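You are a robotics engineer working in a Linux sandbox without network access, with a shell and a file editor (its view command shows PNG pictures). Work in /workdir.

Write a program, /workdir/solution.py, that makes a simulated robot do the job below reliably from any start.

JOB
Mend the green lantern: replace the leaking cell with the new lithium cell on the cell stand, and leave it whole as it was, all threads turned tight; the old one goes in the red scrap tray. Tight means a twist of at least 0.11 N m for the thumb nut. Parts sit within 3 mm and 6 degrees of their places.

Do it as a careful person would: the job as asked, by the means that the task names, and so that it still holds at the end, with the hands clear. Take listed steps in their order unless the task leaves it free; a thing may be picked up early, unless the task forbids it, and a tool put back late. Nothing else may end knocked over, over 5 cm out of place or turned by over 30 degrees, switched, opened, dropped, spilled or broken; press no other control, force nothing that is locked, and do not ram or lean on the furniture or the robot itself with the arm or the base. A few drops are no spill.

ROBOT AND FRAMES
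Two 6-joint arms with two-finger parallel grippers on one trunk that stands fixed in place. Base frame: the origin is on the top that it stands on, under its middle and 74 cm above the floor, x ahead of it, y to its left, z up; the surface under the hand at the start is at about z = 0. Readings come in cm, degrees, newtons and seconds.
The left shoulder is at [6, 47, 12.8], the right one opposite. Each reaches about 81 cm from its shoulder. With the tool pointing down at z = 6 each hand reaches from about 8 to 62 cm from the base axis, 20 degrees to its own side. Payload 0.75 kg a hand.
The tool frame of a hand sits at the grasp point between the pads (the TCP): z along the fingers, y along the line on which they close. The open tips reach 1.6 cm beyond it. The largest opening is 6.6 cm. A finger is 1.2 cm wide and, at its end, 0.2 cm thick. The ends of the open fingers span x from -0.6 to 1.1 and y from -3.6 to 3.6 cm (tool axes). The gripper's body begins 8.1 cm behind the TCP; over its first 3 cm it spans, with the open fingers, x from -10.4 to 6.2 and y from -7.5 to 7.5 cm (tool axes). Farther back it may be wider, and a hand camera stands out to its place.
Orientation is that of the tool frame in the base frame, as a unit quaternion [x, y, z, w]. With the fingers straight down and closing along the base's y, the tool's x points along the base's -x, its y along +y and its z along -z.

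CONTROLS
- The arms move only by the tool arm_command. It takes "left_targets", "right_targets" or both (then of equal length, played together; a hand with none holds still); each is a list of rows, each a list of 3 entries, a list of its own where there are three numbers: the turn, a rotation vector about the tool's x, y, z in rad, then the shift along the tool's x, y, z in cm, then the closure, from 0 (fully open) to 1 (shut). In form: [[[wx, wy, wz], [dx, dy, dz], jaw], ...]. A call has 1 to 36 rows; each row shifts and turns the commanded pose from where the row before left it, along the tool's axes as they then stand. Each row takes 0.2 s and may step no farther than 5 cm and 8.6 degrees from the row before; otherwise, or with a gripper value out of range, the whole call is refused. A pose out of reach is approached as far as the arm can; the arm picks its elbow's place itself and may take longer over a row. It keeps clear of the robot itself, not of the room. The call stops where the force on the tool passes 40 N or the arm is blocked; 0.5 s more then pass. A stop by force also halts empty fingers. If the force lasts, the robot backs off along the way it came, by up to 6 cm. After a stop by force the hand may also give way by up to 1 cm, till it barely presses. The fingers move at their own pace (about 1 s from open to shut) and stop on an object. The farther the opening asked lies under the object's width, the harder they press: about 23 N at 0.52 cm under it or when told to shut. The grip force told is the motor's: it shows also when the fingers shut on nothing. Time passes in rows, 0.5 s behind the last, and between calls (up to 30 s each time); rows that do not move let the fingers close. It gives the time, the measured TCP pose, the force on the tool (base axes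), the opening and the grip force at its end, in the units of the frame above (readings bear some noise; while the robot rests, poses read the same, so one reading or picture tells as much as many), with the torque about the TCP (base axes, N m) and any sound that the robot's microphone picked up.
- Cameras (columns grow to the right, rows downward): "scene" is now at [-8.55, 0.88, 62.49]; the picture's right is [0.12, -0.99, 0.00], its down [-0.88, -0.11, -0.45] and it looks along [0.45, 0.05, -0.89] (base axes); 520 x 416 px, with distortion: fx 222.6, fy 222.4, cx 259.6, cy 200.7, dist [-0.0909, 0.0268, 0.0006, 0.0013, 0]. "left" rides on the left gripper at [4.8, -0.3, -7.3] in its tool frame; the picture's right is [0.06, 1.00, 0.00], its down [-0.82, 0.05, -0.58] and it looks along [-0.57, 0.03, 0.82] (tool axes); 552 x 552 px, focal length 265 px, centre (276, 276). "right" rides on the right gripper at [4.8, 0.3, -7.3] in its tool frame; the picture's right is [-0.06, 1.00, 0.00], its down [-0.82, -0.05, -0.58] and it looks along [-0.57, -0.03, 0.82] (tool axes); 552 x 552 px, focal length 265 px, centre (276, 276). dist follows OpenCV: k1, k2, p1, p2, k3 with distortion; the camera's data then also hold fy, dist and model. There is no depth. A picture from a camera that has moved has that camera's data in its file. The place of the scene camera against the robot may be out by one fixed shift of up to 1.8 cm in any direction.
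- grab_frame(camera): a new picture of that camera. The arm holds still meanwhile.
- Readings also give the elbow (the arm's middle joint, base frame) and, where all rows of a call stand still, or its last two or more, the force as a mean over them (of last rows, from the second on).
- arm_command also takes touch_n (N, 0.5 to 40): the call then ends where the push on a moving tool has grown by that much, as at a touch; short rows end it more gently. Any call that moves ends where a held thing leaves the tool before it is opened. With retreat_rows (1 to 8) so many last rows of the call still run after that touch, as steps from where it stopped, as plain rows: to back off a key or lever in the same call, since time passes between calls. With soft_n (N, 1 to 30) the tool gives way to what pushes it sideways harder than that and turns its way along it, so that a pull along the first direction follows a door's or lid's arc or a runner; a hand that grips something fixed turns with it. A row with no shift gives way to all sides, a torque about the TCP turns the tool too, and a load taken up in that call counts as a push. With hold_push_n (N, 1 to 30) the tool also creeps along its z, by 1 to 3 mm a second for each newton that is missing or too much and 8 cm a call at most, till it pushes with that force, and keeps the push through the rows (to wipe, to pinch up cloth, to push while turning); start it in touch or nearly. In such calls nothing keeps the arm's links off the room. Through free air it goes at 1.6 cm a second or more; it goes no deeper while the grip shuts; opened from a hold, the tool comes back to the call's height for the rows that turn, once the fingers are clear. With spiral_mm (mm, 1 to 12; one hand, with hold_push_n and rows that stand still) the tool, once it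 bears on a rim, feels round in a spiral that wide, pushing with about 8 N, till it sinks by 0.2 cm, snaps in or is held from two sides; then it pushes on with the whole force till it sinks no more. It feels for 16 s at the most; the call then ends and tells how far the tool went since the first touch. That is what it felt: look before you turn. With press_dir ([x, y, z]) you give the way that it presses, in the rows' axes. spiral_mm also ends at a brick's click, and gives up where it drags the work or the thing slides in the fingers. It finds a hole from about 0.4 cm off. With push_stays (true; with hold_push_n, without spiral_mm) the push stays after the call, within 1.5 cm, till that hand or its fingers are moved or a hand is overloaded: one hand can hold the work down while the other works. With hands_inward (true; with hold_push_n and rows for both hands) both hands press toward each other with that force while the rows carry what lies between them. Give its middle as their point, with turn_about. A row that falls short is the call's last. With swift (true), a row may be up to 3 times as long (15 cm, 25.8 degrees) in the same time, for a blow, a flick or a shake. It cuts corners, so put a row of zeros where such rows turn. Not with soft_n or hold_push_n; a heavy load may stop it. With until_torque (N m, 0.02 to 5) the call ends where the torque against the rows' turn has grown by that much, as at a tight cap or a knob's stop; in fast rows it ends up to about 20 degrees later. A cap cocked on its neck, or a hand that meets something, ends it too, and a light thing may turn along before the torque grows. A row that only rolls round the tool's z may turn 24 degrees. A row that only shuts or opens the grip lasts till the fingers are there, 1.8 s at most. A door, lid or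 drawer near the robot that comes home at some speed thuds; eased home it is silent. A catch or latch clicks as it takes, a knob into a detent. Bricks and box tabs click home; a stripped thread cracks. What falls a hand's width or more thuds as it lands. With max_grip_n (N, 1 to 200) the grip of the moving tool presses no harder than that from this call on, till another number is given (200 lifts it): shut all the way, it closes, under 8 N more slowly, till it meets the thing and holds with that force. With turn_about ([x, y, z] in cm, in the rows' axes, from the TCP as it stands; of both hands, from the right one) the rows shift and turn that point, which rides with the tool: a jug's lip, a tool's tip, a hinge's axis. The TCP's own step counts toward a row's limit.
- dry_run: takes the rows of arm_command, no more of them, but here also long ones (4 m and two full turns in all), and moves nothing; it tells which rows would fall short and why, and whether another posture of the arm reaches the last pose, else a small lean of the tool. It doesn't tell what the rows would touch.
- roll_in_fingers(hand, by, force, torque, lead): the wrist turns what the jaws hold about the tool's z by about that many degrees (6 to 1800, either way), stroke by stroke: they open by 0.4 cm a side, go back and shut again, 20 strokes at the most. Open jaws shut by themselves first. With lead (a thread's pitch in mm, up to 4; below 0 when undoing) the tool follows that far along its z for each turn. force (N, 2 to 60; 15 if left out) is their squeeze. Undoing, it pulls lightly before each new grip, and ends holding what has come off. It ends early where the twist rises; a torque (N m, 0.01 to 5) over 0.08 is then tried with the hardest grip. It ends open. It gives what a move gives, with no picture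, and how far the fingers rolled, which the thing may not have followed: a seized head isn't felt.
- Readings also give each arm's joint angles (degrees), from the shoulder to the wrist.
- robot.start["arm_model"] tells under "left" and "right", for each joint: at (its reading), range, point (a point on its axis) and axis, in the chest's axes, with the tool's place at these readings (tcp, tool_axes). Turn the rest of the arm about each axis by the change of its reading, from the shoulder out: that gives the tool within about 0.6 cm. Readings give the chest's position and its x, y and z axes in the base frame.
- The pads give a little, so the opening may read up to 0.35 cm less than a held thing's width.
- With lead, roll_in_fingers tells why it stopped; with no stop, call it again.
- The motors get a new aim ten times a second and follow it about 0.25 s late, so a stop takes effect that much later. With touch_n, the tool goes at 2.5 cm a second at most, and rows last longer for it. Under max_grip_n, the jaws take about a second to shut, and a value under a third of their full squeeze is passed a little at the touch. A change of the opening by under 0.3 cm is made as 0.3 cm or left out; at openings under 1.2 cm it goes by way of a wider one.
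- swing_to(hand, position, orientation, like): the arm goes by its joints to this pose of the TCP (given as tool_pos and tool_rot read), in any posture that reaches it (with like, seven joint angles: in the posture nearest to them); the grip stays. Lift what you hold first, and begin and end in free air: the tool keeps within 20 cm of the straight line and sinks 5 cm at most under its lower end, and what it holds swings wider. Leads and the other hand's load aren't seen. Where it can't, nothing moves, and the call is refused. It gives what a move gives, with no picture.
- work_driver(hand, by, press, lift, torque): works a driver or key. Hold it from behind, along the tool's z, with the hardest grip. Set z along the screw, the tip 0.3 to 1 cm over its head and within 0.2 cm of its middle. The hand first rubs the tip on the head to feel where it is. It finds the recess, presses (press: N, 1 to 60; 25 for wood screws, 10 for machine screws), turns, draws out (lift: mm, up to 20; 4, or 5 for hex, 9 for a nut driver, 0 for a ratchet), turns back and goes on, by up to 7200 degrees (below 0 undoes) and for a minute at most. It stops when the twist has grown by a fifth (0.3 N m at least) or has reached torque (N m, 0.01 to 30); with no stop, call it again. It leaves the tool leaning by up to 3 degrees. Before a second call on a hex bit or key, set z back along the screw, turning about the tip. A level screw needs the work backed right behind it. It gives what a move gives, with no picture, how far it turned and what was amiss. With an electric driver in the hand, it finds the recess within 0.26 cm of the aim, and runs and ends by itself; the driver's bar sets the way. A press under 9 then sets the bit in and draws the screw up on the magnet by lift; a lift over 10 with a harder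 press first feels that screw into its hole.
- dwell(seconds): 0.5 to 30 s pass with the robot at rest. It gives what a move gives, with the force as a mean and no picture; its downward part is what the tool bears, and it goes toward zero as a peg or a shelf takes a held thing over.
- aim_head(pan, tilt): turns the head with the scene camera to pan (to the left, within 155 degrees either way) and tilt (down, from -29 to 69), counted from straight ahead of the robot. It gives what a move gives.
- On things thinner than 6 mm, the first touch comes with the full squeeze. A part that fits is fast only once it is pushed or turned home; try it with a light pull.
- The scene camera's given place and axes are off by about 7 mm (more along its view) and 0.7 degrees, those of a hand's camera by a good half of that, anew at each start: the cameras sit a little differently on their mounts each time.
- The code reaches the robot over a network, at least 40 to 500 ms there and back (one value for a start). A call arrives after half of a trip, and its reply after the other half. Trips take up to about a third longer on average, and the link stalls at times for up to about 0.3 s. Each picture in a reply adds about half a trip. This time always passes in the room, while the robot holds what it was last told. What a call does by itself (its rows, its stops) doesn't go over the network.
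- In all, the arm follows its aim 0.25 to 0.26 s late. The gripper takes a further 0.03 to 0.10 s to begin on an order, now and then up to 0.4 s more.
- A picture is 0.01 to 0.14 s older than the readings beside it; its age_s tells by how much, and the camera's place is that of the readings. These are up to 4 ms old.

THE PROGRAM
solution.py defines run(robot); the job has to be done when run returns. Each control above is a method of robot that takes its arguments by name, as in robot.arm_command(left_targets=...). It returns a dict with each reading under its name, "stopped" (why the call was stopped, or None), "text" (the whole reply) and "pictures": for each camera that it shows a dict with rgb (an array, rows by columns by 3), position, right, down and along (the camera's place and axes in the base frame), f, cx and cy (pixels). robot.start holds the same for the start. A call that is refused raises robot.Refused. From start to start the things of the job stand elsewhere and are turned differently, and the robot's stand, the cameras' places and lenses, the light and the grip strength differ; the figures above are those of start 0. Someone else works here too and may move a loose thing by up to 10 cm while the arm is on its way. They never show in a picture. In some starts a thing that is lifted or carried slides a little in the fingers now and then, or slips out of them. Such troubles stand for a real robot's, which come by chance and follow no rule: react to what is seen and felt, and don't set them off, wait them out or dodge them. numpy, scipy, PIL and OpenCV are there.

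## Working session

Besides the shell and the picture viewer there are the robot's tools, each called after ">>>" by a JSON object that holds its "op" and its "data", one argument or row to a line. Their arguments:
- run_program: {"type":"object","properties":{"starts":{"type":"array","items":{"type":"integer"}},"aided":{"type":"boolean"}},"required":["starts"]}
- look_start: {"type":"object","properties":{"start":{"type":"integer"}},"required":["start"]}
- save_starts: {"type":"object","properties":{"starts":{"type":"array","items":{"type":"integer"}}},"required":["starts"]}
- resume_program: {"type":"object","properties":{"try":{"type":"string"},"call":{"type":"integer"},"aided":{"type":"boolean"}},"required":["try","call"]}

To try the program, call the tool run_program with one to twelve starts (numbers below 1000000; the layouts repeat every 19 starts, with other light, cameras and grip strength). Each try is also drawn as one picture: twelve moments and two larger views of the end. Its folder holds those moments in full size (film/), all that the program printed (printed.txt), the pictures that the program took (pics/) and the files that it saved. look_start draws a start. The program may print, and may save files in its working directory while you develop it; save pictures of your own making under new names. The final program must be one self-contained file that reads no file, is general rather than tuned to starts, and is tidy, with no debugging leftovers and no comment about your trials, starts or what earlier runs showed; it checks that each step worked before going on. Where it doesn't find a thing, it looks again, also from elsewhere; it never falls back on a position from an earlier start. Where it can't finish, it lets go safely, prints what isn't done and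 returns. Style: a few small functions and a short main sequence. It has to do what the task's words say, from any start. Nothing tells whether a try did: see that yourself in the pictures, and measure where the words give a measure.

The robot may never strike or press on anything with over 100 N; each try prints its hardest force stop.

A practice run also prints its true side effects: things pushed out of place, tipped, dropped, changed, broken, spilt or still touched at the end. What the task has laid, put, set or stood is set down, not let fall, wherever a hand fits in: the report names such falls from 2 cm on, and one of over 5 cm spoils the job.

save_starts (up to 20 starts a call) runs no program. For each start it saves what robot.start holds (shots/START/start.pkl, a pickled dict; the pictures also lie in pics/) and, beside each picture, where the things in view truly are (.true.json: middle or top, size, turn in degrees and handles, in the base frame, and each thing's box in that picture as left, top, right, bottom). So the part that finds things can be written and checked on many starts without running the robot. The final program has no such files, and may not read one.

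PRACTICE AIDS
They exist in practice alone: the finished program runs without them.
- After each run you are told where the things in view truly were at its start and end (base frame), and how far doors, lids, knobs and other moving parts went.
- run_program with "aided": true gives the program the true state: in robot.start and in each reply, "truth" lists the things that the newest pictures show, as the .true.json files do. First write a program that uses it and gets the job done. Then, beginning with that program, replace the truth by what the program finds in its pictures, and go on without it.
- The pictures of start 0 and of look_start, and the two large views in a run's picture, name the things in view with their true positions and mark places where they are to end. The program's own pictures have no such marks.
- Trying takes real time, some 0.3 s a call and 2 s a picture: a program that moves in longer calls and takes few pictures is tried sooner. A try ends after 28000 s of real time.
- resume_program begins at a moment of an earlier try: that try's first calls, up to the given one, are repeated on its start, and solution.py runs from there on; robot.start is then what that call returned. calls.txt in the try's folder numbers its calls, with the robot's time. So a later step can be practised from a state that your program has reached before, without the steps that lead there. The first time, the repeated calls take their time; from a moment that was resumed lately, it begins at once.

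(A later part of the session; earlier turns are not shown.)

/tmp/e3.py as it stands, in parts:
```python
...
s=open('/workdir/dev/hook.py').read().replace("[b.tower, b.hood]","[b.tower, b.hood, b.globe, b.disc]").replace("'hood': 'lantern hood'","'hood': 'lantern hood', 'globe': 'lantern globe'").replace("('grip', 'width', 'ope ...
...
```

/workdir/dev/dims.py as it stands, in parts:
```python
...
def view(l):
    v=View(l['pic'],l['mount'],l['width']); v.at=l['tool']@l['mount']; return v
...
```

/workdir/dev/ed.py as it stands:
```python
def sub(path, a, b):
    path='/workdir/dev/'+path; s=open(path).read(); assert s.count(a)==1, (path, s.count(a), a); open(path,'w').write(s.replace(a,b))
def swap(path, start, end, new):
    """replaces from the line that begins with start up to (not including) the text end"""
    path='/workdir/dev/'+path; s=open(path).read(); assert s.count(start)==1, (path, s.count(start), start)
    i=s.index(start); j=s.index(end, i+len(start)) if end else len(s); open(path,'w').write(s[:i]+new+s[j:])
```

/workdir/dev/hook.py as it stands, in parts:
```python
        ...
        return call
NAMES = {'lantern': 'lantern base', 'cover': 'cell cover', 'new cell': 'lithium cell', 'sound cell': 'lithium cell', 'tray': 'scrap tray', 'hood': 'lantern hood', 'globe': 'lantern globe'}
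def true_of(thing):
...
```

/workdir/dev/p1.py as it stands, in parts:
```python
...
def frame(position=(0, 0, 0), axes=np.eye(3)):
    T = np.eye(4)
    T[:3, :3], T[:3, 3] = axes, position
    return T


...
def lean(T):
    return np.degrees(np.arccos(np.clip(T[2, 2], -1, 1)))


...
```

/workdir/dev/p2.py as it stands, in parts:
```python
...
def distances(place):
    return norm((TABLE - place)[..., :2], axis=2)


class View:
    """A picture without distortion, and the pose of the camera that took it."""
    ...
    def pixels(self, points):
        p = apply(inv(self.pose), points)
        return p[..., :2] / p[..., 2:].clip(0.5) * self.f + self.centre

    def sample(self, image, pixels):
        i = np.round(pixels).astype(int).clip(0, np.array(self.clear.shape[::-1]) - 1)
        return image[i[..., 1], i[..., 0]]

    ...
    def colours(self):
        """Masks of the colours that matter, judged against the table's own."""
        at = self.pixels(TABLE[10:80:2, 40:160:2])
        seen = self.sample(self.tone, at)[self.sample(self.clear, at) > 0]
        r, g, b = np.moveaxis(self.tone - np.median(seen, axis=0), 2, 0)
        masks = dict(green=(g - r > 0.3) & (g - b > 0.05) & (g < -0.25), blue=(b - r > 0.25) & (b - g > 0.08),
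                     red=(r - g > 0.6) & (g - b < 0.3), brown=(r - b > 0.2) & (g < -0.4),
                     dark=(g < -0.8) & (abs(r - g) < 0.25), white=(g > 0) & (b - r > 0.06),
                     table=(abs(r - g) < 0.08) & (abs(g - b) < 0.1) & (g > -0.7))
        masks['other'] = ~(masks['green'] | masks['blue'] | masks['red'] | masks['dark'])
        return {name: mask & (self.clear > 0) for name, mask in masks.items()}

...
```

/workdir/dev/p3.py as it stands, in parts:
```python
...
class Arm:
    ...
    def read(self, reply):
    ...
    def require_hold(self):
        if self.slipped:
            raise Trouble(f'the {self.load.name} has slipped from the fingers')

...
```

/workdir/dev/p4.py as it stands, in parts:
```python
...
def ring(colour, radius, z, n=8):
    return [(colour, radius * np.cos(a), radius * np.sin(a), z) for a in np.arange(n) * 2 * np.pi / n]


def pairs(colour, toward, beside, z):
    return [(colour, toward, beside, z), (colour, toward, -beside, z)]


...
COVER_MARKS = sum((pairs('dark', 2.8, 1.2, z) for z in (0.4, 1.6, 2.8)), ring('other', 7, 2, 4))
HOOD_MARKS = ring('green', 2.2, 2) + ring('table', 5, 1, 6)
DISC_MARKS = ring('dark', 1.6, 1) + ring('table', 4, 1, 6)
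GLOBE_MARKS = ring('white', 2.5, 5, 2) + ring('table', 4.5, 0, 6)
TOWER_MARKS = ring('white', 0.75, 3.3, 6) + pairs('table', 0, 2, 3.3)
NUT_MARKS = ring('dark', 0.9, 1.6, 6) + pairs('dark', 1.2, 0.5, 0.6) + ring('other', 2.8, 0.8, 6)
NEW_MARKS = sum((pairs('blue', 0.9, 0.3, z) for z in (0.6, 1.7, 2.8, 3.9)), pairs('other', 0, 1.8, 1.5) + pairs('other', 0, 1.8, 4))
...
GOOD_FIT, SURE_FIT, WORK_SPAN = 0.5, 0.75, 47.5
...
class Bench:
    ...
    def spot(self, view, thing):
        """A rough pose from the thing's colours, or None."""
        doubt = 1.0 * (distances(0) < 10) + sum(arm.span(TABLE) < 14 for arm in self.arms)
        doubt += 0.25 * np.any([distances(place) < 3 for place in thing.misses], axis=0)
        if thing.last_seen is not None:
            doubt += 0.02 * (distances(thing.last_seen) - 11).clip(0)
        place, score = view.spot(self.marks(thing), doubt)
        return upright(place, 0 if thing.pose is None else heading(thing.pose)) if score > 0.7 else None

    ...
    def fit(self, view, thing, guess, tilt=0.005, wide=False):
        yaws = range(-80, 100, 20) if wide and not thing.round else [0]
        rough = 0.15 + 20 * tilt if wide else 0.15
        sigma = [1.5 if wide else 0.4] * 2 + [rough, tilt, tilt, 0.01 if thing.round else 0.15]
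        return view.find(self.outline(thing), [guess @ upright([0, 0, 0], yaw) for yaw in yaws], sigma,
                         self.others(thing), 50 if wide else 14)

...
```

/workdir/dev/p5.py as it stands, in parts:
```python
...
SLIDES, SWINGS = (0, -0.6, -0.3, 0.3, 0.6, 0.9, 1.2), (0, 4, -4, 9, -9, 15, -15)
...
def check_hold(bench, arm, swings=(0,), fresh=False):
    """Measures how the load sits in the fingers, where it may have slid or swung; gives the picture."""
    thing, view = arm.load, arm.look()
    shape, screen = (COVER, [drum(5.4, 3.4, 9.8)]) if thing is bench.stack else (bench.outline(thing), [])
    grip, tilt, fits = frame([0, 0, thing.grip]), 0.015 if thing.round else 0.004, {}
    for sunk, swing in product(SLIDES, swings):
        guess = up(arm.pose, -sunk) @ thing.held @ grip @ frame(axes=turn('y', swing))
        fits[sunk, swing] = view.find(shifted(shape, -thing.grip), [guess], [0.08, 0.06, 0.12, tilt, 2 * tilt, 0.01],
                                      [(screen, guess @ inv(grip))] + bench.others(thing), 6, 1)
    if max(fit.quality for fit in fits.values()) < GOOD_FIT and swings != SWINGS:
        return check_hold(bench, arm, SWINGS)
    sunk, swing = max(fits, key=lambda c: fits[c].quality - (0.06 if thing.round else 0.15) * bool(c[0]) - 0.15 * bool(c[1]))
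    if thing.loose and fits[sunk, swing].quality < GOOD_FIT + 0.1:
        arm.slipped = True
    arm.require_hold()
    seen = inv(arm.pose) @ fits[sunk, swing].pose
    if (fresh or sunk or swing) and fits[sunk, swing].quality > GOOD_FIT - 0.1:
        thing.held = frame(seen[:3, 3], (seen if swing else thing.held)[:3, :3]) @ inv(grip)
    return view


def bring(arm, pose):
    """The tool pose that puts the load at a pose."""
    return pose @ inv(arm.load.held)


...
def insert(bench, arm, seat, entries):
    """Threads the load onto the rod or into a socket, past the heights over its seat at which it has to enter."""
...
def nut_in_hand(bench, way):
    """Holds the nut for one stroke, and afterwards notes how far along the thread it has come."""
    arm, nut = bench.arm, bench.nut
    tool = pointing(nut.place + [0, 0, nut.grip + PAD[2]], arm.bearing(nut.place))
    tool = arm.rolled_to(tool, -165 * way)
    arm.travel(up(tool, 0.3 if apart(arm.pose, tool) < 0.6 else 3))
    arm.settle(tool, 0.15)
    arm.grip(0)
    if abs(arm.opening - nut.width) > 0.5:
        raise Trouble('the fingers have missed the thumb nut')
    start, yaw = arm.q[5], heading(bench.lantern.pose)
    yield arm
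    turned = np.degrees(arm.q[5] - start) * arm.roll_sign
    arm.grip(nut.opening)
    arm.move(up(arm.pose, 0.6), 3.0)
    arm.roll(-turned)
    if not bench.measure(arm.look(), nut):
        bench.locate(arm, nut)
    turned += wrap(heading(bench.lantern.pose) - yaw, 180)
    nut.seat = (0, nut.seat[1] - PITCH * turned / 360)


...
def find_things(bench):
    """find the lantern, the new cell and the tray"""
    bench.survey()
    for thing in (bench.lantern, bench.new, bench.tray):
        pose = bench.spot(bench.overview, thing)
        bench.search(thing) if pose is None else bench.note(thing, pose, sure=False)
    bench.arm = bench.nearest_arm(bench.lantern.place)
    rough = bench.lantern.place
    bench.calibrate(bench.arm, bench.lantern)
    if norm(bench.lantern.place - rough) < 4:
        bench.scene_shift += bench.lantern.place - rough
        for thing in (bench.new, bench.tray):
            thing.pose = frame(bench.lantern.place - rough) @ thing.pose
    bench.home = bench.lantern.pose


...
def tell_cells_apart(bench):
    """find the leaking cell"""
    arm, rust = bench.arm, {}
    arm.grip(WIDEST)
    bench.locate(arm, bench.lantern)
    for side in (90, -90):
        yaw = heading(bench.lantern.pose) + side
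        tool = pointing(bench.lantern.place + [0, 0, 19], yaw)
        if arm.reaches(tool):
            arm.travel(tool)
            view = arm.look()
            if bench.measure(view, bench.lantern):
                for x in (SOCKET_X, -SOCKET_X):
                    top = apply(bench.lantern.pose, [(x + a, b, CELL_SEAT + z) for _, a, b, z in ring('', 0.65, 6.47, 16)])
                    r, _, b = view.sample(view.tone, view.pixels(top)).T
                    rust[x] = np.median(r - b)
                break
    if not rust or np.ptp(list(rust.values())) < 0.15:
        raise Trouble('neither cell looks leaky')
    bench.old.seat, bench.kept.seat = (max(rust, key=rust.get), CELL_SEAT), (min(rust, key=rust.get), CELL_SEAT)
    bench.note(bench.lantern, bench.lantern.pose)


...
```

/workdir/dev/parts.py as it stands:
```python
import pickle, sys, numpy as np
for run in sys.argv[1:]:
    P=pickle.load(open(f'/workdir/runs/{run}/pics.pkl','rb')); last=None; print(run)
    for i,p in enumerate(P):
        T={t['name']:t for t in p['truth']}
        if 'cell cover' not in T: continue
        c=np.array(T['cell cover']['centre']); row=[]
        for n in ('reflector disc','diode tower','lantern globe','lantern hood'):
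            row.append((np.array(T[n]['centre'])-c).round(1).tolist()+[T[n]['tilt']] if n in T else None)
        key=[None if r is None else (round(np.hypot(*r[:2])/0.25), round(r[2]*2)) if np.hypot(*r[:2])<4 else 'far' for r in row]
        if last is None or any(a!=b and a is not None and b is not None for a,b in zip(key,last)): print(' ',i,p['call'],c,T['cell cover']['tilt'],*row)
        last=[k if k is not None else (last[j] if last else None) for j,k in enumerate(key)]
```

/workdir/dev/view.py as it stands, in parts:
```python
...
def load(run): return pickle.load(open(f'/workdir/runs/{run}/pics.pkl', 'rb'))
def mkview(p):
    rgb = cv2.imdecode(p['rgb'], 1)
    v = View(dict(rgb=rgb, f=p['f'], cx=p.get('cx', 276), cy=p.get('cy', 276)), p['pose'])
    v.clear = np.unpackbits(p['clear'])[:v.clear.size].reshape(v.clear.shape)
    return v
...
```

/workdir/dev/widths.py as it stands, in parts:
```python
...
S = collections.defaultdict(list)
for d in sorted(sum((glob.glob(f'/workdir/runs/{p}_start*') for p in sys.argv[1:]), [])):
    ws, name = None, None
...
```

```bash
cd /workdir && n=$(grep -n "does not go in" runs/034_start57/log.txt | head -1 | cut -d: -f1); sed -n "1,${n}p" runs/034_start57/log.txt | tac | sed '/hold hood.* z 1[5-9]/q' | tac | grep -v " fit #" | cut -c1-170 | sed 's/  */ /g' | head -48
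```

```text
1012 hold hood [ 0.29 -0. 0.78] axis [-0.07 -0.01] true [26.9, 6.5] z15.7 yaw -50.0 tilt 3 est [28.34 7.07 16.95] z 15.95 w 5.54
1013 l move [28.55 6.67 17.88] err [-0.02 0.05 -0.04] [-0.1 0.2 -0. ] F [0.9, 0.4, -0.8] w 5.54
1014 l PUSH [28.55 6.67 17.41] err [-0.03 0.01 0.1 ] [-0. 0. -0.] F [0.3, 0.0, -1.1] w 5.54
1015 l PUSH [28.55 6.67 16.97] err [0.04 0.04 0.06] [ 0. -0.1 -0. ] F [1.4, -1.2, 0.3] w 5.54
1016 l PUSH [28.55 6.67 16.53] err [0.01 0.05 0.08] [ 0. -0. -0.1] F [1.4, -1.7, 0.2] w 5.54
1017 l PUSH [28.55 6.67 16.08] err [0.05 0.05 0.19] [-0. -0.1 -0.1] F [-0.8, 1.5, -0.7] w 5.54
1018 l PUSH [28.55 6.67 15.88] err [-0. 0.05 0.06] [ 0. -0.1 0. ] F [1.1, -0.3, -1.1] w 5.54
1019 l PUSH [28.55 6.67 15.48] err [0. 0.14 0.09] [-0. -0. -0.1] F [-0.3, 0.5, -1.3] w 5.54
1021 hold hood [ 0.29 -0. 0.78] axis [-0.07 -0.01] true [27.0, 6.4] z13.3 yaw -50.0 tilt 3 est [28.41 7.05 14.51] z 13.51 w 5.54
1022 l move [28.55 6.67 15.28] err [0. 0.05 0.16] [-0. -0.1 0. ] F [1.5, -0.7, 0.2] w 5.54
1023 l move [28.55 6.67 15.28] err [-0.03 0.06 0.05] [-0.1 0.2 0.1] F [-0.9, 2.4, -2.6] w 5.54
1024 l move [28.55 6.67 15.28] err [0. 0.03 0.04] [-0.1 0.1 0.1] F [-0.1, 3.4, -0.9] w 5.54
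1025 l PUSH [28.55 6.67 14.94] err [ 0.03 -0.14 -0.13] [ 0.1 -0. 0. ] F [1.0, -2.8, 1.3] w 5.54
1026 l PUSH [28.55 6.67 14.55] err [ 0.07 -0.01 0.16] [-0. -0.4 -0. ] F [0.7, 0.5, 0.1] w 5.54
1027 l PUSH [28.55 6.67 14.17] err [0.04 0.01 0.51] [-0.1 -0.6 -0.1] F [-1.3, 2.7, 4.9] w 5.54
1028 l PUSH [28.55 6.67 15.48] err [-0.04 -0.04 -0.14] [0.2 0.2 0.1] F [-1.7, 2.6, -0.9] w 5.54
1030 hold hood [ 0.29 -0. 0.78] axis [-0.07 -0.01] true [26.9, 6.3] z13.1 yaw -50.0 tilt 3 est [28.37 6.89 14.29] z 13.29 w 5.54
1031 l move [28.55 6.67 15.28] err [ 0.03 -0.02 0. ] [-0. -0.3 0. ] F [-0.9, 2.1, -1.4] w 5.54
1032 l PUSH [28.55 6.67 14.91] err [ 0.03 -0.14 0.04] [ 0.1 -0.3 0. ] F [1.5, -1.6, 1.6] w 5.54
1033 l PUSH [28.55 6.67 14.54] err [ 0.02 -0.04 0.18] [-0. -0.1 0. ] F [-1.7, 0.8, 1.3] w 5.54
1034 l PUSH [28.55 6.67 14.16] err [ 0.07 -0.03 0.54] [ 0. -0.3 -0. ] F [-0.9, 0.5, 5.4] w 5.54
1035 l PUSH [28.55 6.67 15.48] err [ 0.06 0.03 -0.08] [-0. -0. -0.] F [-1.0, 3.0, -1.8] w 5.54
1037 hold hood [ 0.29 -0. 0.78] axis [-0.07 -0.01] true [27.0, 6.3] z13.1 yaw -49.0 tilt 3 est [28.47 6.93 14.35] z 13.35 w 5.54
1038 l move [28.62 6.53 15.28] err [-0.08 0.05 0.1 ] [0.1 0. 0. ] F [-2.1, 3.5, -1.6] w 5.52
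1039 l move [28.62 6.53 15.28] err [-0.01 -0.01 -0.19] [0.1 0.3 0. ] F [-0.7, 1.0, -1.4] w 5.52
1040 l move [28.62 6.53 15.28] err [ 0. 0.01 -0.16] [-0. 0.3 0. ] F [-1.2, 0.6, -1.2] w 5.52
1041 l move [28.62 6.53 15.28] err [-0. -0.01 -0.1 ] [0.1 0.2 0. ] F [-0.6, 1.0, -1.6] w 5.52
1042 l PUSH [28.62 6.53 14.72] err [ 0.08 -0.13 0.16] [ 0.1 -0.5 -0. ] F [1.0, -3.7, 2.2] w 5.52
1043 l PUSH [28.62 6.53 14.25] err [ 0.05 -0.02 0.43] [-0.1 -0.4 0.1] F [-0.3, 1.2, 5.2] w 5.52
1044 l PUSH [28.62 6.53 13.78] err [ 0.05 -0.06 0.9 ] [-0. -0.8 0. ] F [-0.9, 0.2, 8.8] w 5.52
1045 l PUSH [28.62 6.53 15.48] err [-0.01 -0.05 0.11] [ 0.1 -0.1 0. ] F [-0.3, -1.7, 0.5] w 5.52
1047 hold hood [ 0.29 -0. 0.78] axis [-0.07 -0.01] true [27.0, 6.1] z13.2 yaw -49.0 tilt 3 est [28.47 6.73 14.5 ] z 13.5 w 5.52
1048 l move [28.47 6.81 15.28] err [ 0.02 -0.11 0.26] [ 0. -0.6 0.1] F [-0.1, 1.0, -2.0] w 5.52
1049 l move [28.47 6.81 15.28] err [ 0.03 -0.09 0.13] [-0. -0.4 -0.1] F [0.0, -0.2, -1.3] w 5.52
1050 l move [28.47 6.81 15.28] err [ 0. -0.02 0.08] [-0. -0.2 -0.2] F [-0.2, -0.3, -0.9] w 5.52
1051 l PUSH [28.47 6.81 14.97] err [ 0.04 -0.19 0.11] [ 0.1 -0.4 0.2] F [1.2, -2.3, -0.4] w 5.52
1052 l PUSH [28.47 6.81 14.57] err [ 0.04 -0.16 0.13] [-0.1 -0.5 0.1] F [1.9, -4.3, 2.0] w 5.52
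1053 l PUSH [28.47 6.81 14.18] err [ 0.1 -0.2 0.46] [ 0.2 -0.8 0. ] F [1.2, -2.5, 4.8] w 5.52
1054 l PUSH [28.47 6.81 15.48] err [-0.08 -0.05 -0.09] [-0. 0. 0.1] F [-0.7, 0.8, -2.7] w 5.52
1056 hold hood [ 0.29 -0. 0.78] axis [-0.07 -0.01] true [26.8, 6.4] z13.0 yaw -49.0 tilt 5 est [28.24 7. 14.34] z 13.34 w 5.52
1057 l move [28.71 6.67 15.28] err [-0.19 0.03 -0.1 ] [-0. 0.3 0.1] F [-1.8, 0.7, -2.1] w 5.52
1058 l move [28.71 6.67 15.28] err [-0.05 0. -0.07] [0.1 0.1 0.1] F [-0.7, 1.4, -0.2] w 5.52
1059 l PUSH [28.71 6.67 14.74] err [-0.09 -0.01 0.1 ] [ 0.1 -0. 0. ] F [0.3, 0.8, -0.3] w 5.52
1060 l PUSH [28.71 6.67 14.26] err [-0.13 -0.09 0.53] [ 0.4 -0.5 0. ] F [-2.2, 1.7, 4.0] w 5.52
1061 l PUSH [28.71 6.67 15.48] err [-0.06 0.06 -0.13] [ 0.1 0.4 -0.1] F [-3.3, 3.3, -2.3] w 5.52
1063 hold hood [ 0.29 -0. 0.78] axis [-0.07 -0.01] true [27.1, 6.4] z13.0 yaw -49.0 tilt 5 est [28.5 6.98 14.31] z 13.31 w 5.52
1064 l move [28.39 6.67 15.28] err [ 0.22 0.03 -0.06] [-0.1 -0. 0. ] F [0.6, -0.5, 0.4] w 5.52
1065 l move [28.39 6.67 15.28] err [ 0.09 0.03 -0.03] [-0.1 -0. -0.1] F [0.1, -0.3, -1.8] w 5.52
```

```bash
cd /workdir && python3 - <<'E'
import sys; sys.argv=['x']
exec(open('dev/view.py').read().split("if __name__")[0])
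N={'hood':'lantern hood','globe':'lantern globe'}
for run in ('034_start57','034_start59','034_start61','034_start62','034_start65'):
    P=load(run); out={}
    for i,p in enumerate(P):
        if p['load'] in ('hood','globe','reflector disc','diode tower'):
            F=[f for f in p['fits'] if f['sigma'][1]==0.06]
            if not F: continue
            f=max(F,key=lambda f:f['quality']); t=[t for t in p['truth'] if t['name']==N.get(p['load'],p['load'])]
            out.setdefault(p['load'],[]).append(f"{f['quality']:.2f}/{lean(f['pose']):.1f}/{t[0]['tilt'] if t else '-'}")
    for k,v in out.items(): print(run[-2:],k,*v[:11])
E
python3 dev/parts.py 034_start57 | tail -22 | cut -c1-150
```

```text
57 hood 0.93/0.2/0 0.91/0.4/0 0.90/0.5/0 0.93/0.5/0 0.91/0.4/0 0.92/2.9/3 0.92/2.8/3 0.93/3.3/3 0.94/3.1/3 0.94/3.4/3 0.92/4.6/5
57 globe 0.67/0.3/0 0.62/0.4/1 0.62/1.1/0 0.66/0.4/0 0.80/0.1/0
57 diode tower 0.97/0.6/0 0.91/0.7/0 0.90/0.5/0 0.93/0.2/0 0.92/0.2/0 0.90/5.3/6
57 reflector disc 0.70/0.3/0 0.87/0.1/0 0.90/1.7/0 0.72/0.8/0 0.82/1.7/0 0.83/2.6/1
59 hood 0.93/0.1/0 0.92/0.3/0 0.93/0.1/0 0.93/0.3/0 0.88/0.3/0 0.90/0.3/0 0.92/0.1/0 0.88/0.2/0 0.90/0.3/0
59 globe 0.73/0.5/0 0.71/0.2/0 0.73/0.3/0 0.69/0.1/0 0.75/0.2/0 0.69/4.1/4
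59 diode tower 0.97/0.2/0 0.72/0.6/0 0.78/1.1/0 0.90/0.9/0 0.96/0.4/0
59 reflector disc 0.70/0.7/0 0.92/0.3/0 0.89/0.9/0 0.71/1.2/0 0.75/1.8/0
61 hood 0.93/0.1/0 0.94/0.5/0 0.91/0.7/0 0.94/0.6/0 0.95/0.7/0 0.96/0.9/0 0.79/4.3/5 0.76/3.0/5 0.77/4.3/6 0.96/6.0/6 0.74/5.2/7
61 globe 0.75/0.4/0 0.68/1.0/0 0.73/0.2/0 0.75/0.6/0 0.88/0.6/0
61 diode tower 0.95/0.3/0 0.90/0.5/0 0.88/0.4/0 0.96/0.8/0 0.95/0.6/0
61 reflector disc 0.71/0.9/0 0.90/1.3/0 0.94/0.6/0 0.80/0.6/1 0.80/1.0/0
62 hood 0.93/0.3/0 0.91/0.4/0 0.92/0.4/0 0.96/0.2/0 0.96/0.2/0 0.93/5.7/6 0.91/5.7/6 0.89/5.1/5 0.92/5.3/5 0.91/5.4/6 0.95/4.8/5
62 globe 0.85/0.6/0 0.80/0.2/0 0.70/0.4/0 0.78/0.4/0 0.88/0.1/0
62 diode tower 0.96/0.4/0 0.85/0.2/0 0.81/0.5/0 0.95/0.5/0 0.96/0.6/0
62 reflector disc 0.81/0.4/0 0.95/1.2/0 0.92/0.7/0 0.80/0.2/0 0.89/0.3/0
65 hood 0.92/0.4/0 0.94/0.7/1 0.90/0.1/0 0.94/0.6/1 0.93/0.6/0 0.91/0.3/0
65 globe 0.76/2.3/2 0.72/2.2/2 0.73/0.2/0 0.76/0.4/0 0.80/0.2/0 0.76/2.5/2
65 diode tower 0.88/0.6/0 0.89/0.7/0 0.91/0.4/0 0.92/0.2/0 0.87/0.6/0
65 reflector disc 0.74/0.5/0 0.89/0.6/0 0.89/0.6/0 0.74/0.7/0 0.79/0.4/1
  174 1094 [27.   6.2  5.9] 1 [0.0, 0.0, 2.2, 1] [0.0, 0.0, 4.4, 1] [0.1, -0.1, 4.2, 1] [-0.1, 0.0, 8.3, 5]
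  176 1110 [26.9  6.5  6. ] 1 [-0.1, 0.0, 2.2, 1] [-0.1, 0.1, 4.3, 1] [0.0, 0.0, 4.2, 1] [0.0, 0.1, 8.3, 4]
  177 1121 [27.3  6.3  5.9] 0 [0.0, 0.0, 2.2, 0] [0.0, 0.0, 4.4, 0] [0.1, -0.1, 4.2, 0] [0.0, 0.0, 8.4, 4]
  178 1132 [26.7  6.3  5.9] 1 [0.0, 0.0, 2.2, 1] [0.0, 0.0, 4.4, 1] [0.0, -0.1, 4.2, 1] [0.0, 0.0, 8.3, 4]
  179 1144 [26.9  6.4  5.9] 1 [0.1, 0.0, 2.2, 1] [0.1, 0.0, 4.4, 1] [0.1, -0.1, 4.2, 1] [0.2, 0.1, 8.5, 4]
  180 1153 [26.9  6.2  6. ] 1 [0.0, -0.1, 2.2, 1] [0.0, -0.1, 4.3, 1] [0.1, -0.2, 4.2, 1] [0.0, -0.1, 8.1, 6]
  181 1163 [26.9  6.3  5.9] 0 [0.0, 0.0, 2.2, 0] [0.0, 0.0, 4.4, 0] [0.0, -0.1, 4.2, 0] [-13.7, 2.4, -3.0, 6]
  190 1211 [26.9  6.3  5.9] 0 [0.0, 0.0, 2.2, 0] [0.0, 0.0, 4.4, 0] [0.0, -0.1, 4.2, 0] [1.5, -2.8, 11.5, 0]
  191 1219 [26.9  6.3  5.9] 0 [0.0, 0.0, 2.2, 0] [0.0, 0.0, 4.4, 0] [0.0, -0.1, 4.2, 0] [0.1, -0.2, 10.7, 0]
  192 1227 [26.9  6.3  5.9] 0 [0.0, 0.0, 2.2, 0] [0.0, 0.0, 4.4, 0] [0.0, -0.1, 4.2, 0] [0.0, -0.1, 11.1, 0]
  193 1237 [26.9  6.3  5.9] 0 [0.0, 0.0, 2.2, 0] [0.0, 0.0, 4.4, 0] [0.0, -0.1, 4.2, 0] [0.1, -0.2, 11.0, 0]
  195 1254 [27.   6.2  5.9] 0 [-0.1, 0.0, 2.2, 0] [0.0, 0.0, 4.4, 0] [0.0, -0.1, 4.2, 0] [0.0, -0.1, 8.7, 0]
  196 1267 [27.1  6.1  5.9] 0 [-0.1, 0.0, 2.2, 0] [-0.1, 0.0, 4.3, 0] [0.0, -0.1, 4.2, 0] [-0.1, 0.0, 7.2, 2]
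  208 1347 [27.1  6.   5.9] 0 [-0.1, 0.0, 2.2, 0] [-0.1, 0.1, 4.4, 0] [0.0, -0.1, 4.2, 0] [-0.1, 0.0, 7.1, 0]
  210 1363 [27.1  6.   5.9] 0 [0.0, -0.1, 2.2, 0] [0.0, 0.0, 4.4, 0] [0.0, -0.1, 4.2, 0] [-0.1, 0.0, 7.1, 0]
  212 1383 [27.3  5.8  5.9] 0 [-0.1, -0.1, 2.2, 0] [-0.1, 0.0, 4.4, 0] [-0.1, -0.1, 4.2, 0] [-0.1, 0.0, 7.1, 0]
  213 1394 [27.3  5.7  5.9] 0 [-0.1, 0.0, 2.2, 0] [-0.1, 0.1, 4.4, 0] [-0.1, 0.0, 4.2, 0] [-0.1, 0.1, 7.1, 0]
  214 1405 [27.4  5.6  5.9] 0 [0.0, 0.0, 2.2, 0] [0.0, 0.1, 4.4, 0] [0.0, 0.0, 4.2, 0] [0.0, 0.1, 7.1, 0]
  216 1425 [27.4  5.6  5.9] 0 [-0.1, -0.1, 2.2, 0] [-0.1, 0.0, 4.4, 0] [-0.1, -0.1, 4.2, 0] [-0.1, 0.0, 7.1, 0]
  217 1447 [27.3  5.5  5.9] 0 [0.0, 0.0, 2.2, 0] [0.0, 0.0, 4.3, 0] [0.1, 0.0, 4.2, 0] [0.0, 0.0, 7.1, 0]
  221 1467 [29.9  1.3  6.8] 1 [-0.1, -0.1, 2.2, 1] [-0.1, -0.1, 4.4, 1] [0.1, -0.1, 4.2, 1] [0.0, -0.1, 7.1, 1]
  222 1478 [29.8  0.9  5.9] 0 [0.0, 0.0, 2.2, 0] [0.0, 0.1, 4.3, 0] [0.1, 0.0, 4.2, 0] [0.0, 0.1, 7.1, 0]
```

```bash
cd /workdir && cat > dev/t31.py <<'E'
import sys, glob, collections; args=sys.argv[1:]; sys.argv=['x']
exec(open('dev/view.py').read().split("if __name__")[0])
N={'new cell':'lithium cell'}; S=collections.defaultdict(list)
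for d in sorted(sum((glob.glob(f'/workdir/runs/{p}_start*') for p in args), [])):
    for i,p in enumerate(load(d.split('/')[-1])):
        if p['load'] in ('thumb nut','new cell','leaking cell'):
            F=[f for f in p['fits'] if f['sigma'][1]==0.06]
            t=[t for t in p['truth'] if t['name']==N.get(p['load'],p['load'])]
            if not F or not t: continue
            t=min(t,key=lambda t:norm(np.array(t['centre'])-p['tool'][:3,3]))
            f=max(F,key=lambda f:f['quality']-0.06*(F.index(f)>0)); g=p['tool']@p['held']
            S[p['load']].append((f['quality'],lean(f['pose']),lean(g),t['tilt'],lean(inv(g)@f['pose'])))
for k,v in S.items():
    v=np.array(v); print(k,len(v),'q',np.percentile(v[:,0],[1,10,50]).round(2),'diff pct',np.percentile(v[:,4],[50,90,99,100]).round(1))
    for r in v[(v[:,4]>2)|(abs(v[:,2]-v[:,3])>2)][:14]: print('   ',r.round(1))
E
python3 dev/t31.py 030 031 032 034
```

```text
Traceback (most recent call last):
  File "/workdir/dev/t31.py", line 11, in <module>
    f=max(F,key=lambda f:f['quality']-0.06*(F.index(f)>0)); g=p['tool']@p['held']
  File "/workdir/dev/t31.py", line 11, in <lambda>
    f=max(F,key=lambda f:f['quality']-0.06*(F.index(f)>0)); g=p['tool']@p['held']
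                                            ~~~~~~~^^^
ValueError: The truth value of an array with more than one element is ambiguous. Use a.any() or a.all()
```

```bash
cd /workdir && sed -i 's/(F.index(f)>0)/(f is not F[0])/' dev/t31.py && python3 dev/t31.py 030 031 032 034
```

```text
thumb nut 184 q [0.81 0.9  0.95] diff pct [0.5 0.8 4.1 6.3]
    [1.  3.6 0.3 3.  3.8]
    [ 0.5  0.5  0.2 12.   0.3]
    [0.8 5.5 0.2 8.  5.7]
    [0.9 6.2 0.1 7.  6.3]
leaking cell 123 q [0.11 0.71 0.84] diff pct [0.6 1.2 1.6 2.6]
    [0.9 2.1 0.5 0.  2.6]
new cell 125 q [0.65 0.69 0.77] diff pct [0.5 1.1 3.2 4.7]
    [0.9 4.4 0.3 1.  4.7]
    [0.8 3.2 0.2 0.  3.3]
    [0.8 2.6 0.1 0.  2.7]
```

```bash
cd /workdir && ls runs/034_start60/pics | grep scene | tail -30 | tr '\n' ' '; cat runs/034_start60/pics/$(ls runs/034_start60/pics | grep scene.json | tail -1); python3 - <<'E'
import glob, cv2, sys
sys.path.insert(0,'dev'); from mont import mont
ims=[]
for r in ('57','59','60','61','62','65'):
    f=sorted(glob.glob(f'runs/034_start{r}/pics/*scene.png'), key=lambda s:int(s.split('/')[-1].split('_')[0]))
    import re
    n={'57':8,'59':8,'60':-3,'61':8,'62':8,'65':8}[r]
    im=cv2.imread(f[n])[...,::-1]; ims.append(cv2.resize(im[90:330,80:440],None,fx=2,fy=2,interpolation=cv2.INTER_CUBIC))
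import numpy as np
cv2.imwrite('/tmp/a.png', np.vstack([np.hstack(ims[i:i+2]) for i in (0,2,4)])[...,::-1])
E
```

```text
267_scene.json 267_scene.png 501_scene.json 501_scene.png 540_scene.json 540_scene.png 580_scene.json 580_scene.png 619_scene.json 619_scene.png 796_scene.json 796_scene.png 809_scene.json 809_scene.png 813_scene.json 813_scene.png 817_scene.json 817_scene.png 844_scene.json 844_scene.png 848_scene.json 848_scene.png 852_scene.json 852_scene.png 882_scene.json 882_scene.png 886_scene.json 886_scene.png 890_scene.json 890_scene.png {"position": [-7.95, -2.93, 63.47], "right": [-0.3413, -0.9399, 0.0], "down": [-0.7794, 0.283, -0.559], "along": [0.5254, -0.1908, -0.8292], "f": 279.2, "cx": 259.6, "cy": 200.7, "fy": 279.0, "dist": [-0.0909, 0.0268, 0.0006, 0.0013, 0], "model": "radial", "age_s": 0.108}
```

View /tmp/a.png

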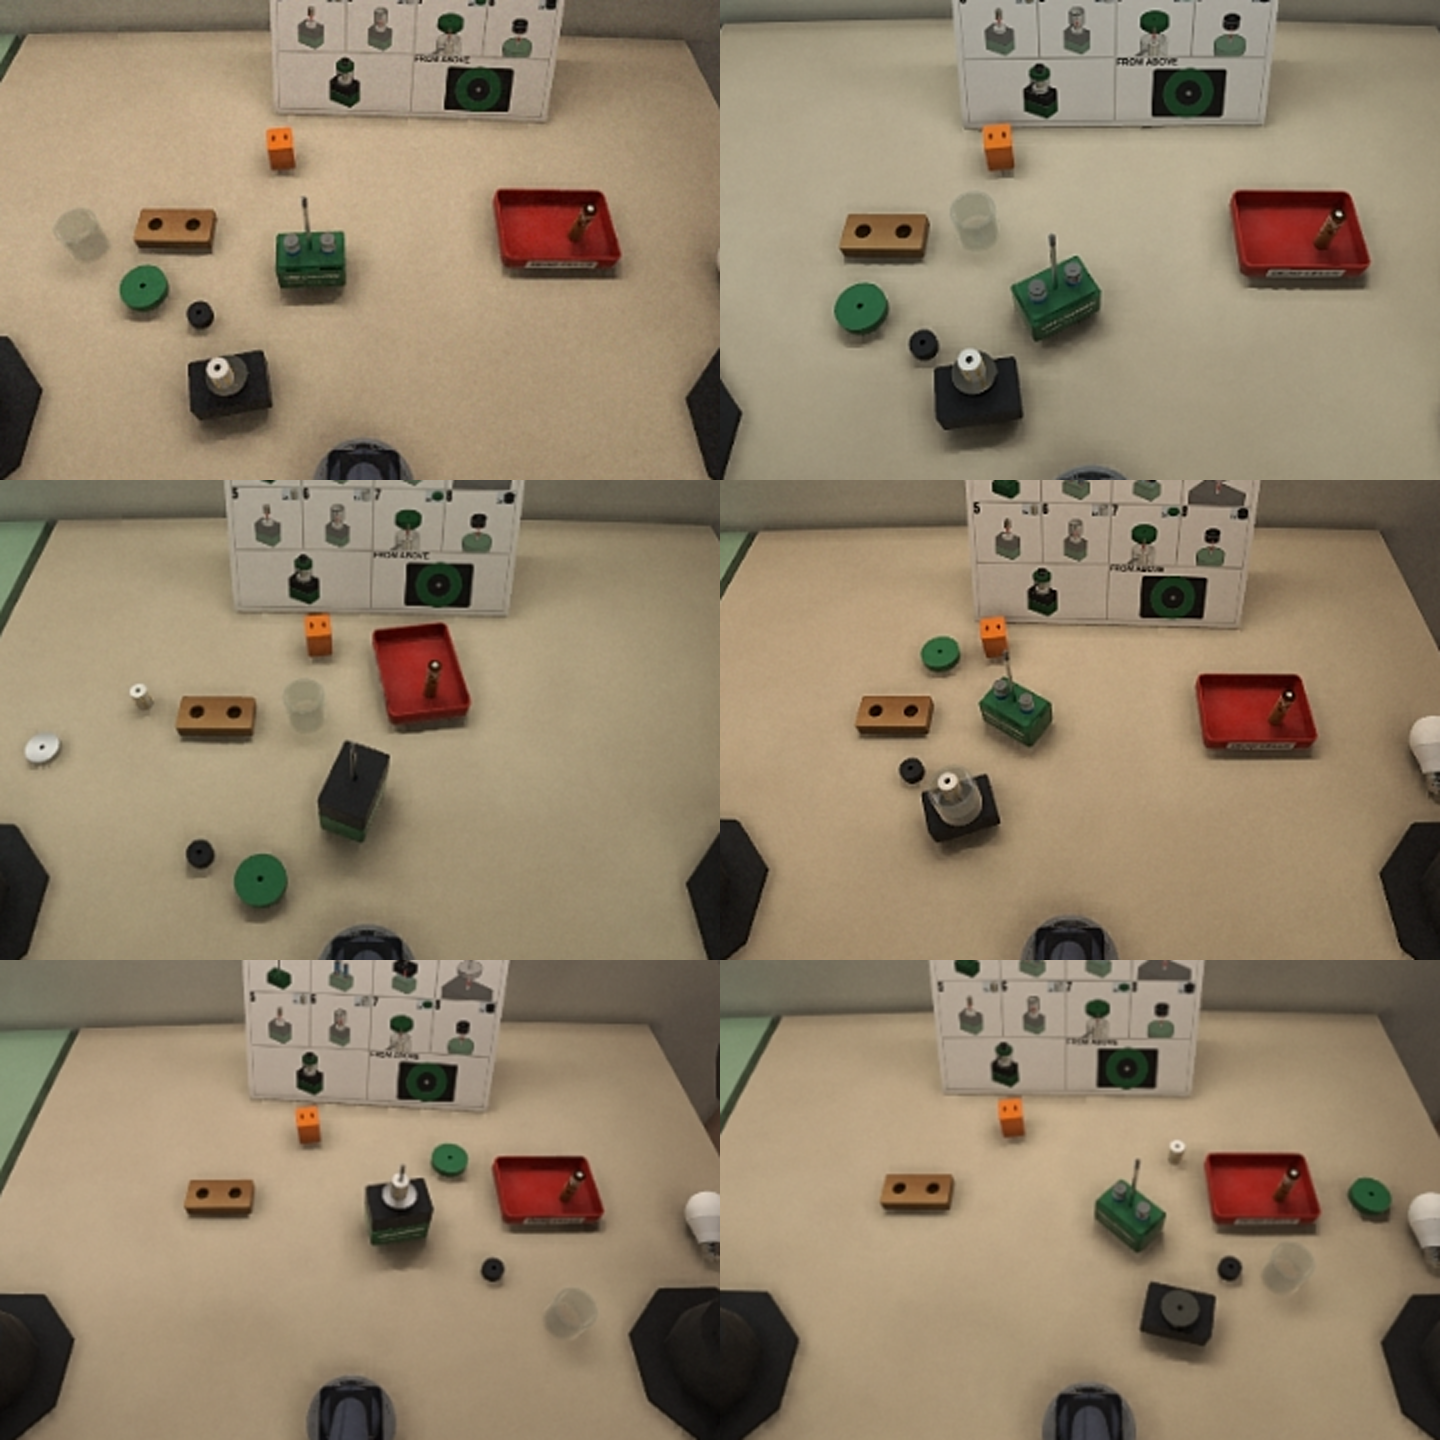

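```bash
cd /workdir && python3 - <<'E'
import sys; sys.path.insert(0,'/workdir/dev')
from ed import *
sub('p2.py', "white=(g > 0) & (b - r > 0.06),", "grey=(b - r > 0.045) & (b - r < 0.3),")
swap('p4.py', "DISC_MARKS =", "NUT_MARKS =", """DISC_MARKS = ring('grey', 1.6, 1) + ring('table', 4, 1, 6)
GLOBE_MARKS = ring('grey', 1.5, 2.5) + ring('table', 5.5, 2.5, 6)
TOWER_MARKS = ring('grey', 0.75, 3.3, 6) + pairs('table', 0, 2, 3.3) + pairs('table', -1.7, 1, 3.3)
""")
sub('p4.py', """        doubt += 0.25 * np.any([distances(place) < 3 for place in thing.misses], axis=0)
""", """        taken = [t.place for t in self.things if t.last_seen is not None and not t.seat and t not in (thing, self.tray)]
        doubt += 0.25 * np.any([distances(place) < 3 for place in thing.misses + taken], axis=0)
""")
swap('p5.py', "    if max(fit.quality for fit in fits.values()) < GOOD_FIT and", "def bring(", '''    if max(fit.quality for fit in fits.values()) < GOOD_FIT + 0.1 and swings != SWINGS:
        return check_hold(bench, arm, SWINGS)
    sunk, swing = max(fits, key=lambda c: fits[c].quality - (0.06 if thing.round else 0.15) * bool(c[0]) - 0.15 * bool(c[1]))
    seen, quality = inv(arm.pose) @ fits[sunk, swing].pose, fits[sunk, swing].quality
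    arm.slipped |= thing.loose and quality < GOOD_FIT + 0.1
    arm.require_hold()
    swung = swing or (not shape[0].glossy and lean(inv(thing.held) @ seen) > 2)
    if (fresh or sunk or swung) and quality > GOOD_FIT - 0.1:
        thing.held = frame(seen[:3, 3], (seen if swung else thing.held)[:3, :3]) @ inv(grip)
    return view


''')
E
cat > dev/t32.py <<'E'
import sys, glob, json, collections; sys.argv=['x']
exec(open('dev/view.py').read().split("if __name__")[0]); exec(open('dev/p4.py').read().split('class Thing')[0])
M={'reflector disc':DISC_MARKS,'lantern globe':GLOBE_MARKS,'diode tower':TOWER_MARKS,'lantern hood':HOOD_MARKS,'cell cover':COVER_MARKS}
R=np.random.default_rng(0); S=collections.defaultdict(list)
for d in sorted(glob.glob('runs/034_start*')):
    P=load(d.split('/')[-1]); hist=[(p['call'],{t['name']:t for t in p['truth']}) for p in P]
    views=[('hand',mkview(p),{t['name']:t for t in p['truth']}) for p in P[80::4] if p['tool'][2,3]>17 and not p['load']]
    for f in glob.glob(d+'/pics/*scene.png'):
        j=json.load(open(f[:-3]+'json')); j['rgb']=cv2.imread(f)[...,::-1].copy(); tj=f[:-3]+'true.json'
        n=int(f.split('/')[-1].split('_')[0]); call=n-sum(1 for c,_ in hist if c<n*0.88)*0  
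        v=View(j,frame(j['position'],np.transpose([j['right'],j['down'],j['along']])))
        if d.endswith('60') and n>790: views.append(('scene',v,{'reflector disc':dict(centre=[26.9,42.7],foot_top_z=[0]),'diode tower':dict(centre=[34.5,30.6],foot_top_z=[0]),'lantern globe':dict(centre=[32.7,8.1],foot_top_z=[0]),'lantern hood':dict(centre=[10.2,11.8],foot_top_z=[0])}))
    for kind,v,T in views:
        for n,m in M.items():
            if n not in T or T[n]['foot_top_z'][0]>0.1: continue
            c=np.r_[T[n]['centre'][:2],0]; px=v.pixels(c+[0,0,2])
            if not (60<px[0]<490 and 60<px[1]<490 and v.sample(v.clear,px)): continue
            a=R.uniform(0,6.3); doubt=0.02*(distances(c+8*np.array([np.cos(a),np.sin(a),0]))-11).clip(0)+1.0*(distances(0)<10)+(distances(np.array([6,47,0]))<14)+(distances(np.array([6,-47,0]))<14)
            doubt+=0.25*np.any([distances(np.r_[t['centre'][:2],0])<3 for k,t in T.items() if k!=n and (k in M or k in('thumb nut','lantern base')) and norm(np.array(t['centre'][:2])-c[:2])>2],axis=0)
            pl,sc=v.spot(m,doubt); S[n,kind].append((norm(pl-c),sc))
for k,v in sorted(S.items()):
    v=np.array(v); ok=(v[:,0]<3.5)&(v[:,1]>0.7); print(k,len(v),'found',ok.sum(),'wrong',((v[:,0]>=3.5)&(v[:,1]>0.7)).sum(),'median score',np.median(v[:,1]).round(2))
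E
python3 dev/t32.py
```

```text
('cell cover', 'hand') 13 found 13 wrong 0 median score 1.0
('diode tower', 'hand') 13 found 6 wrong 7 median score 1.0
('diode tower', 'scene') 10 found 8 wrong 2 median score 1.0
('lantern globe', 'hand') 14 found 1 wrong 13 median score 0.93
('lantern globe', 'scene') 10 found 0 wrong 10 median score 0.93
('lantern hood', 'hand') 22 found 21 wrong 0 median score 1.0
('lantern hood', 'scene') 10 found 10 wrong 0 median score 1.0
('reflector disc', 'hand') 9 found 5 wrong 4 median score 1.0
('reflector disc', 'scene') 7 found 7 wrong 0 median score 1.0
```

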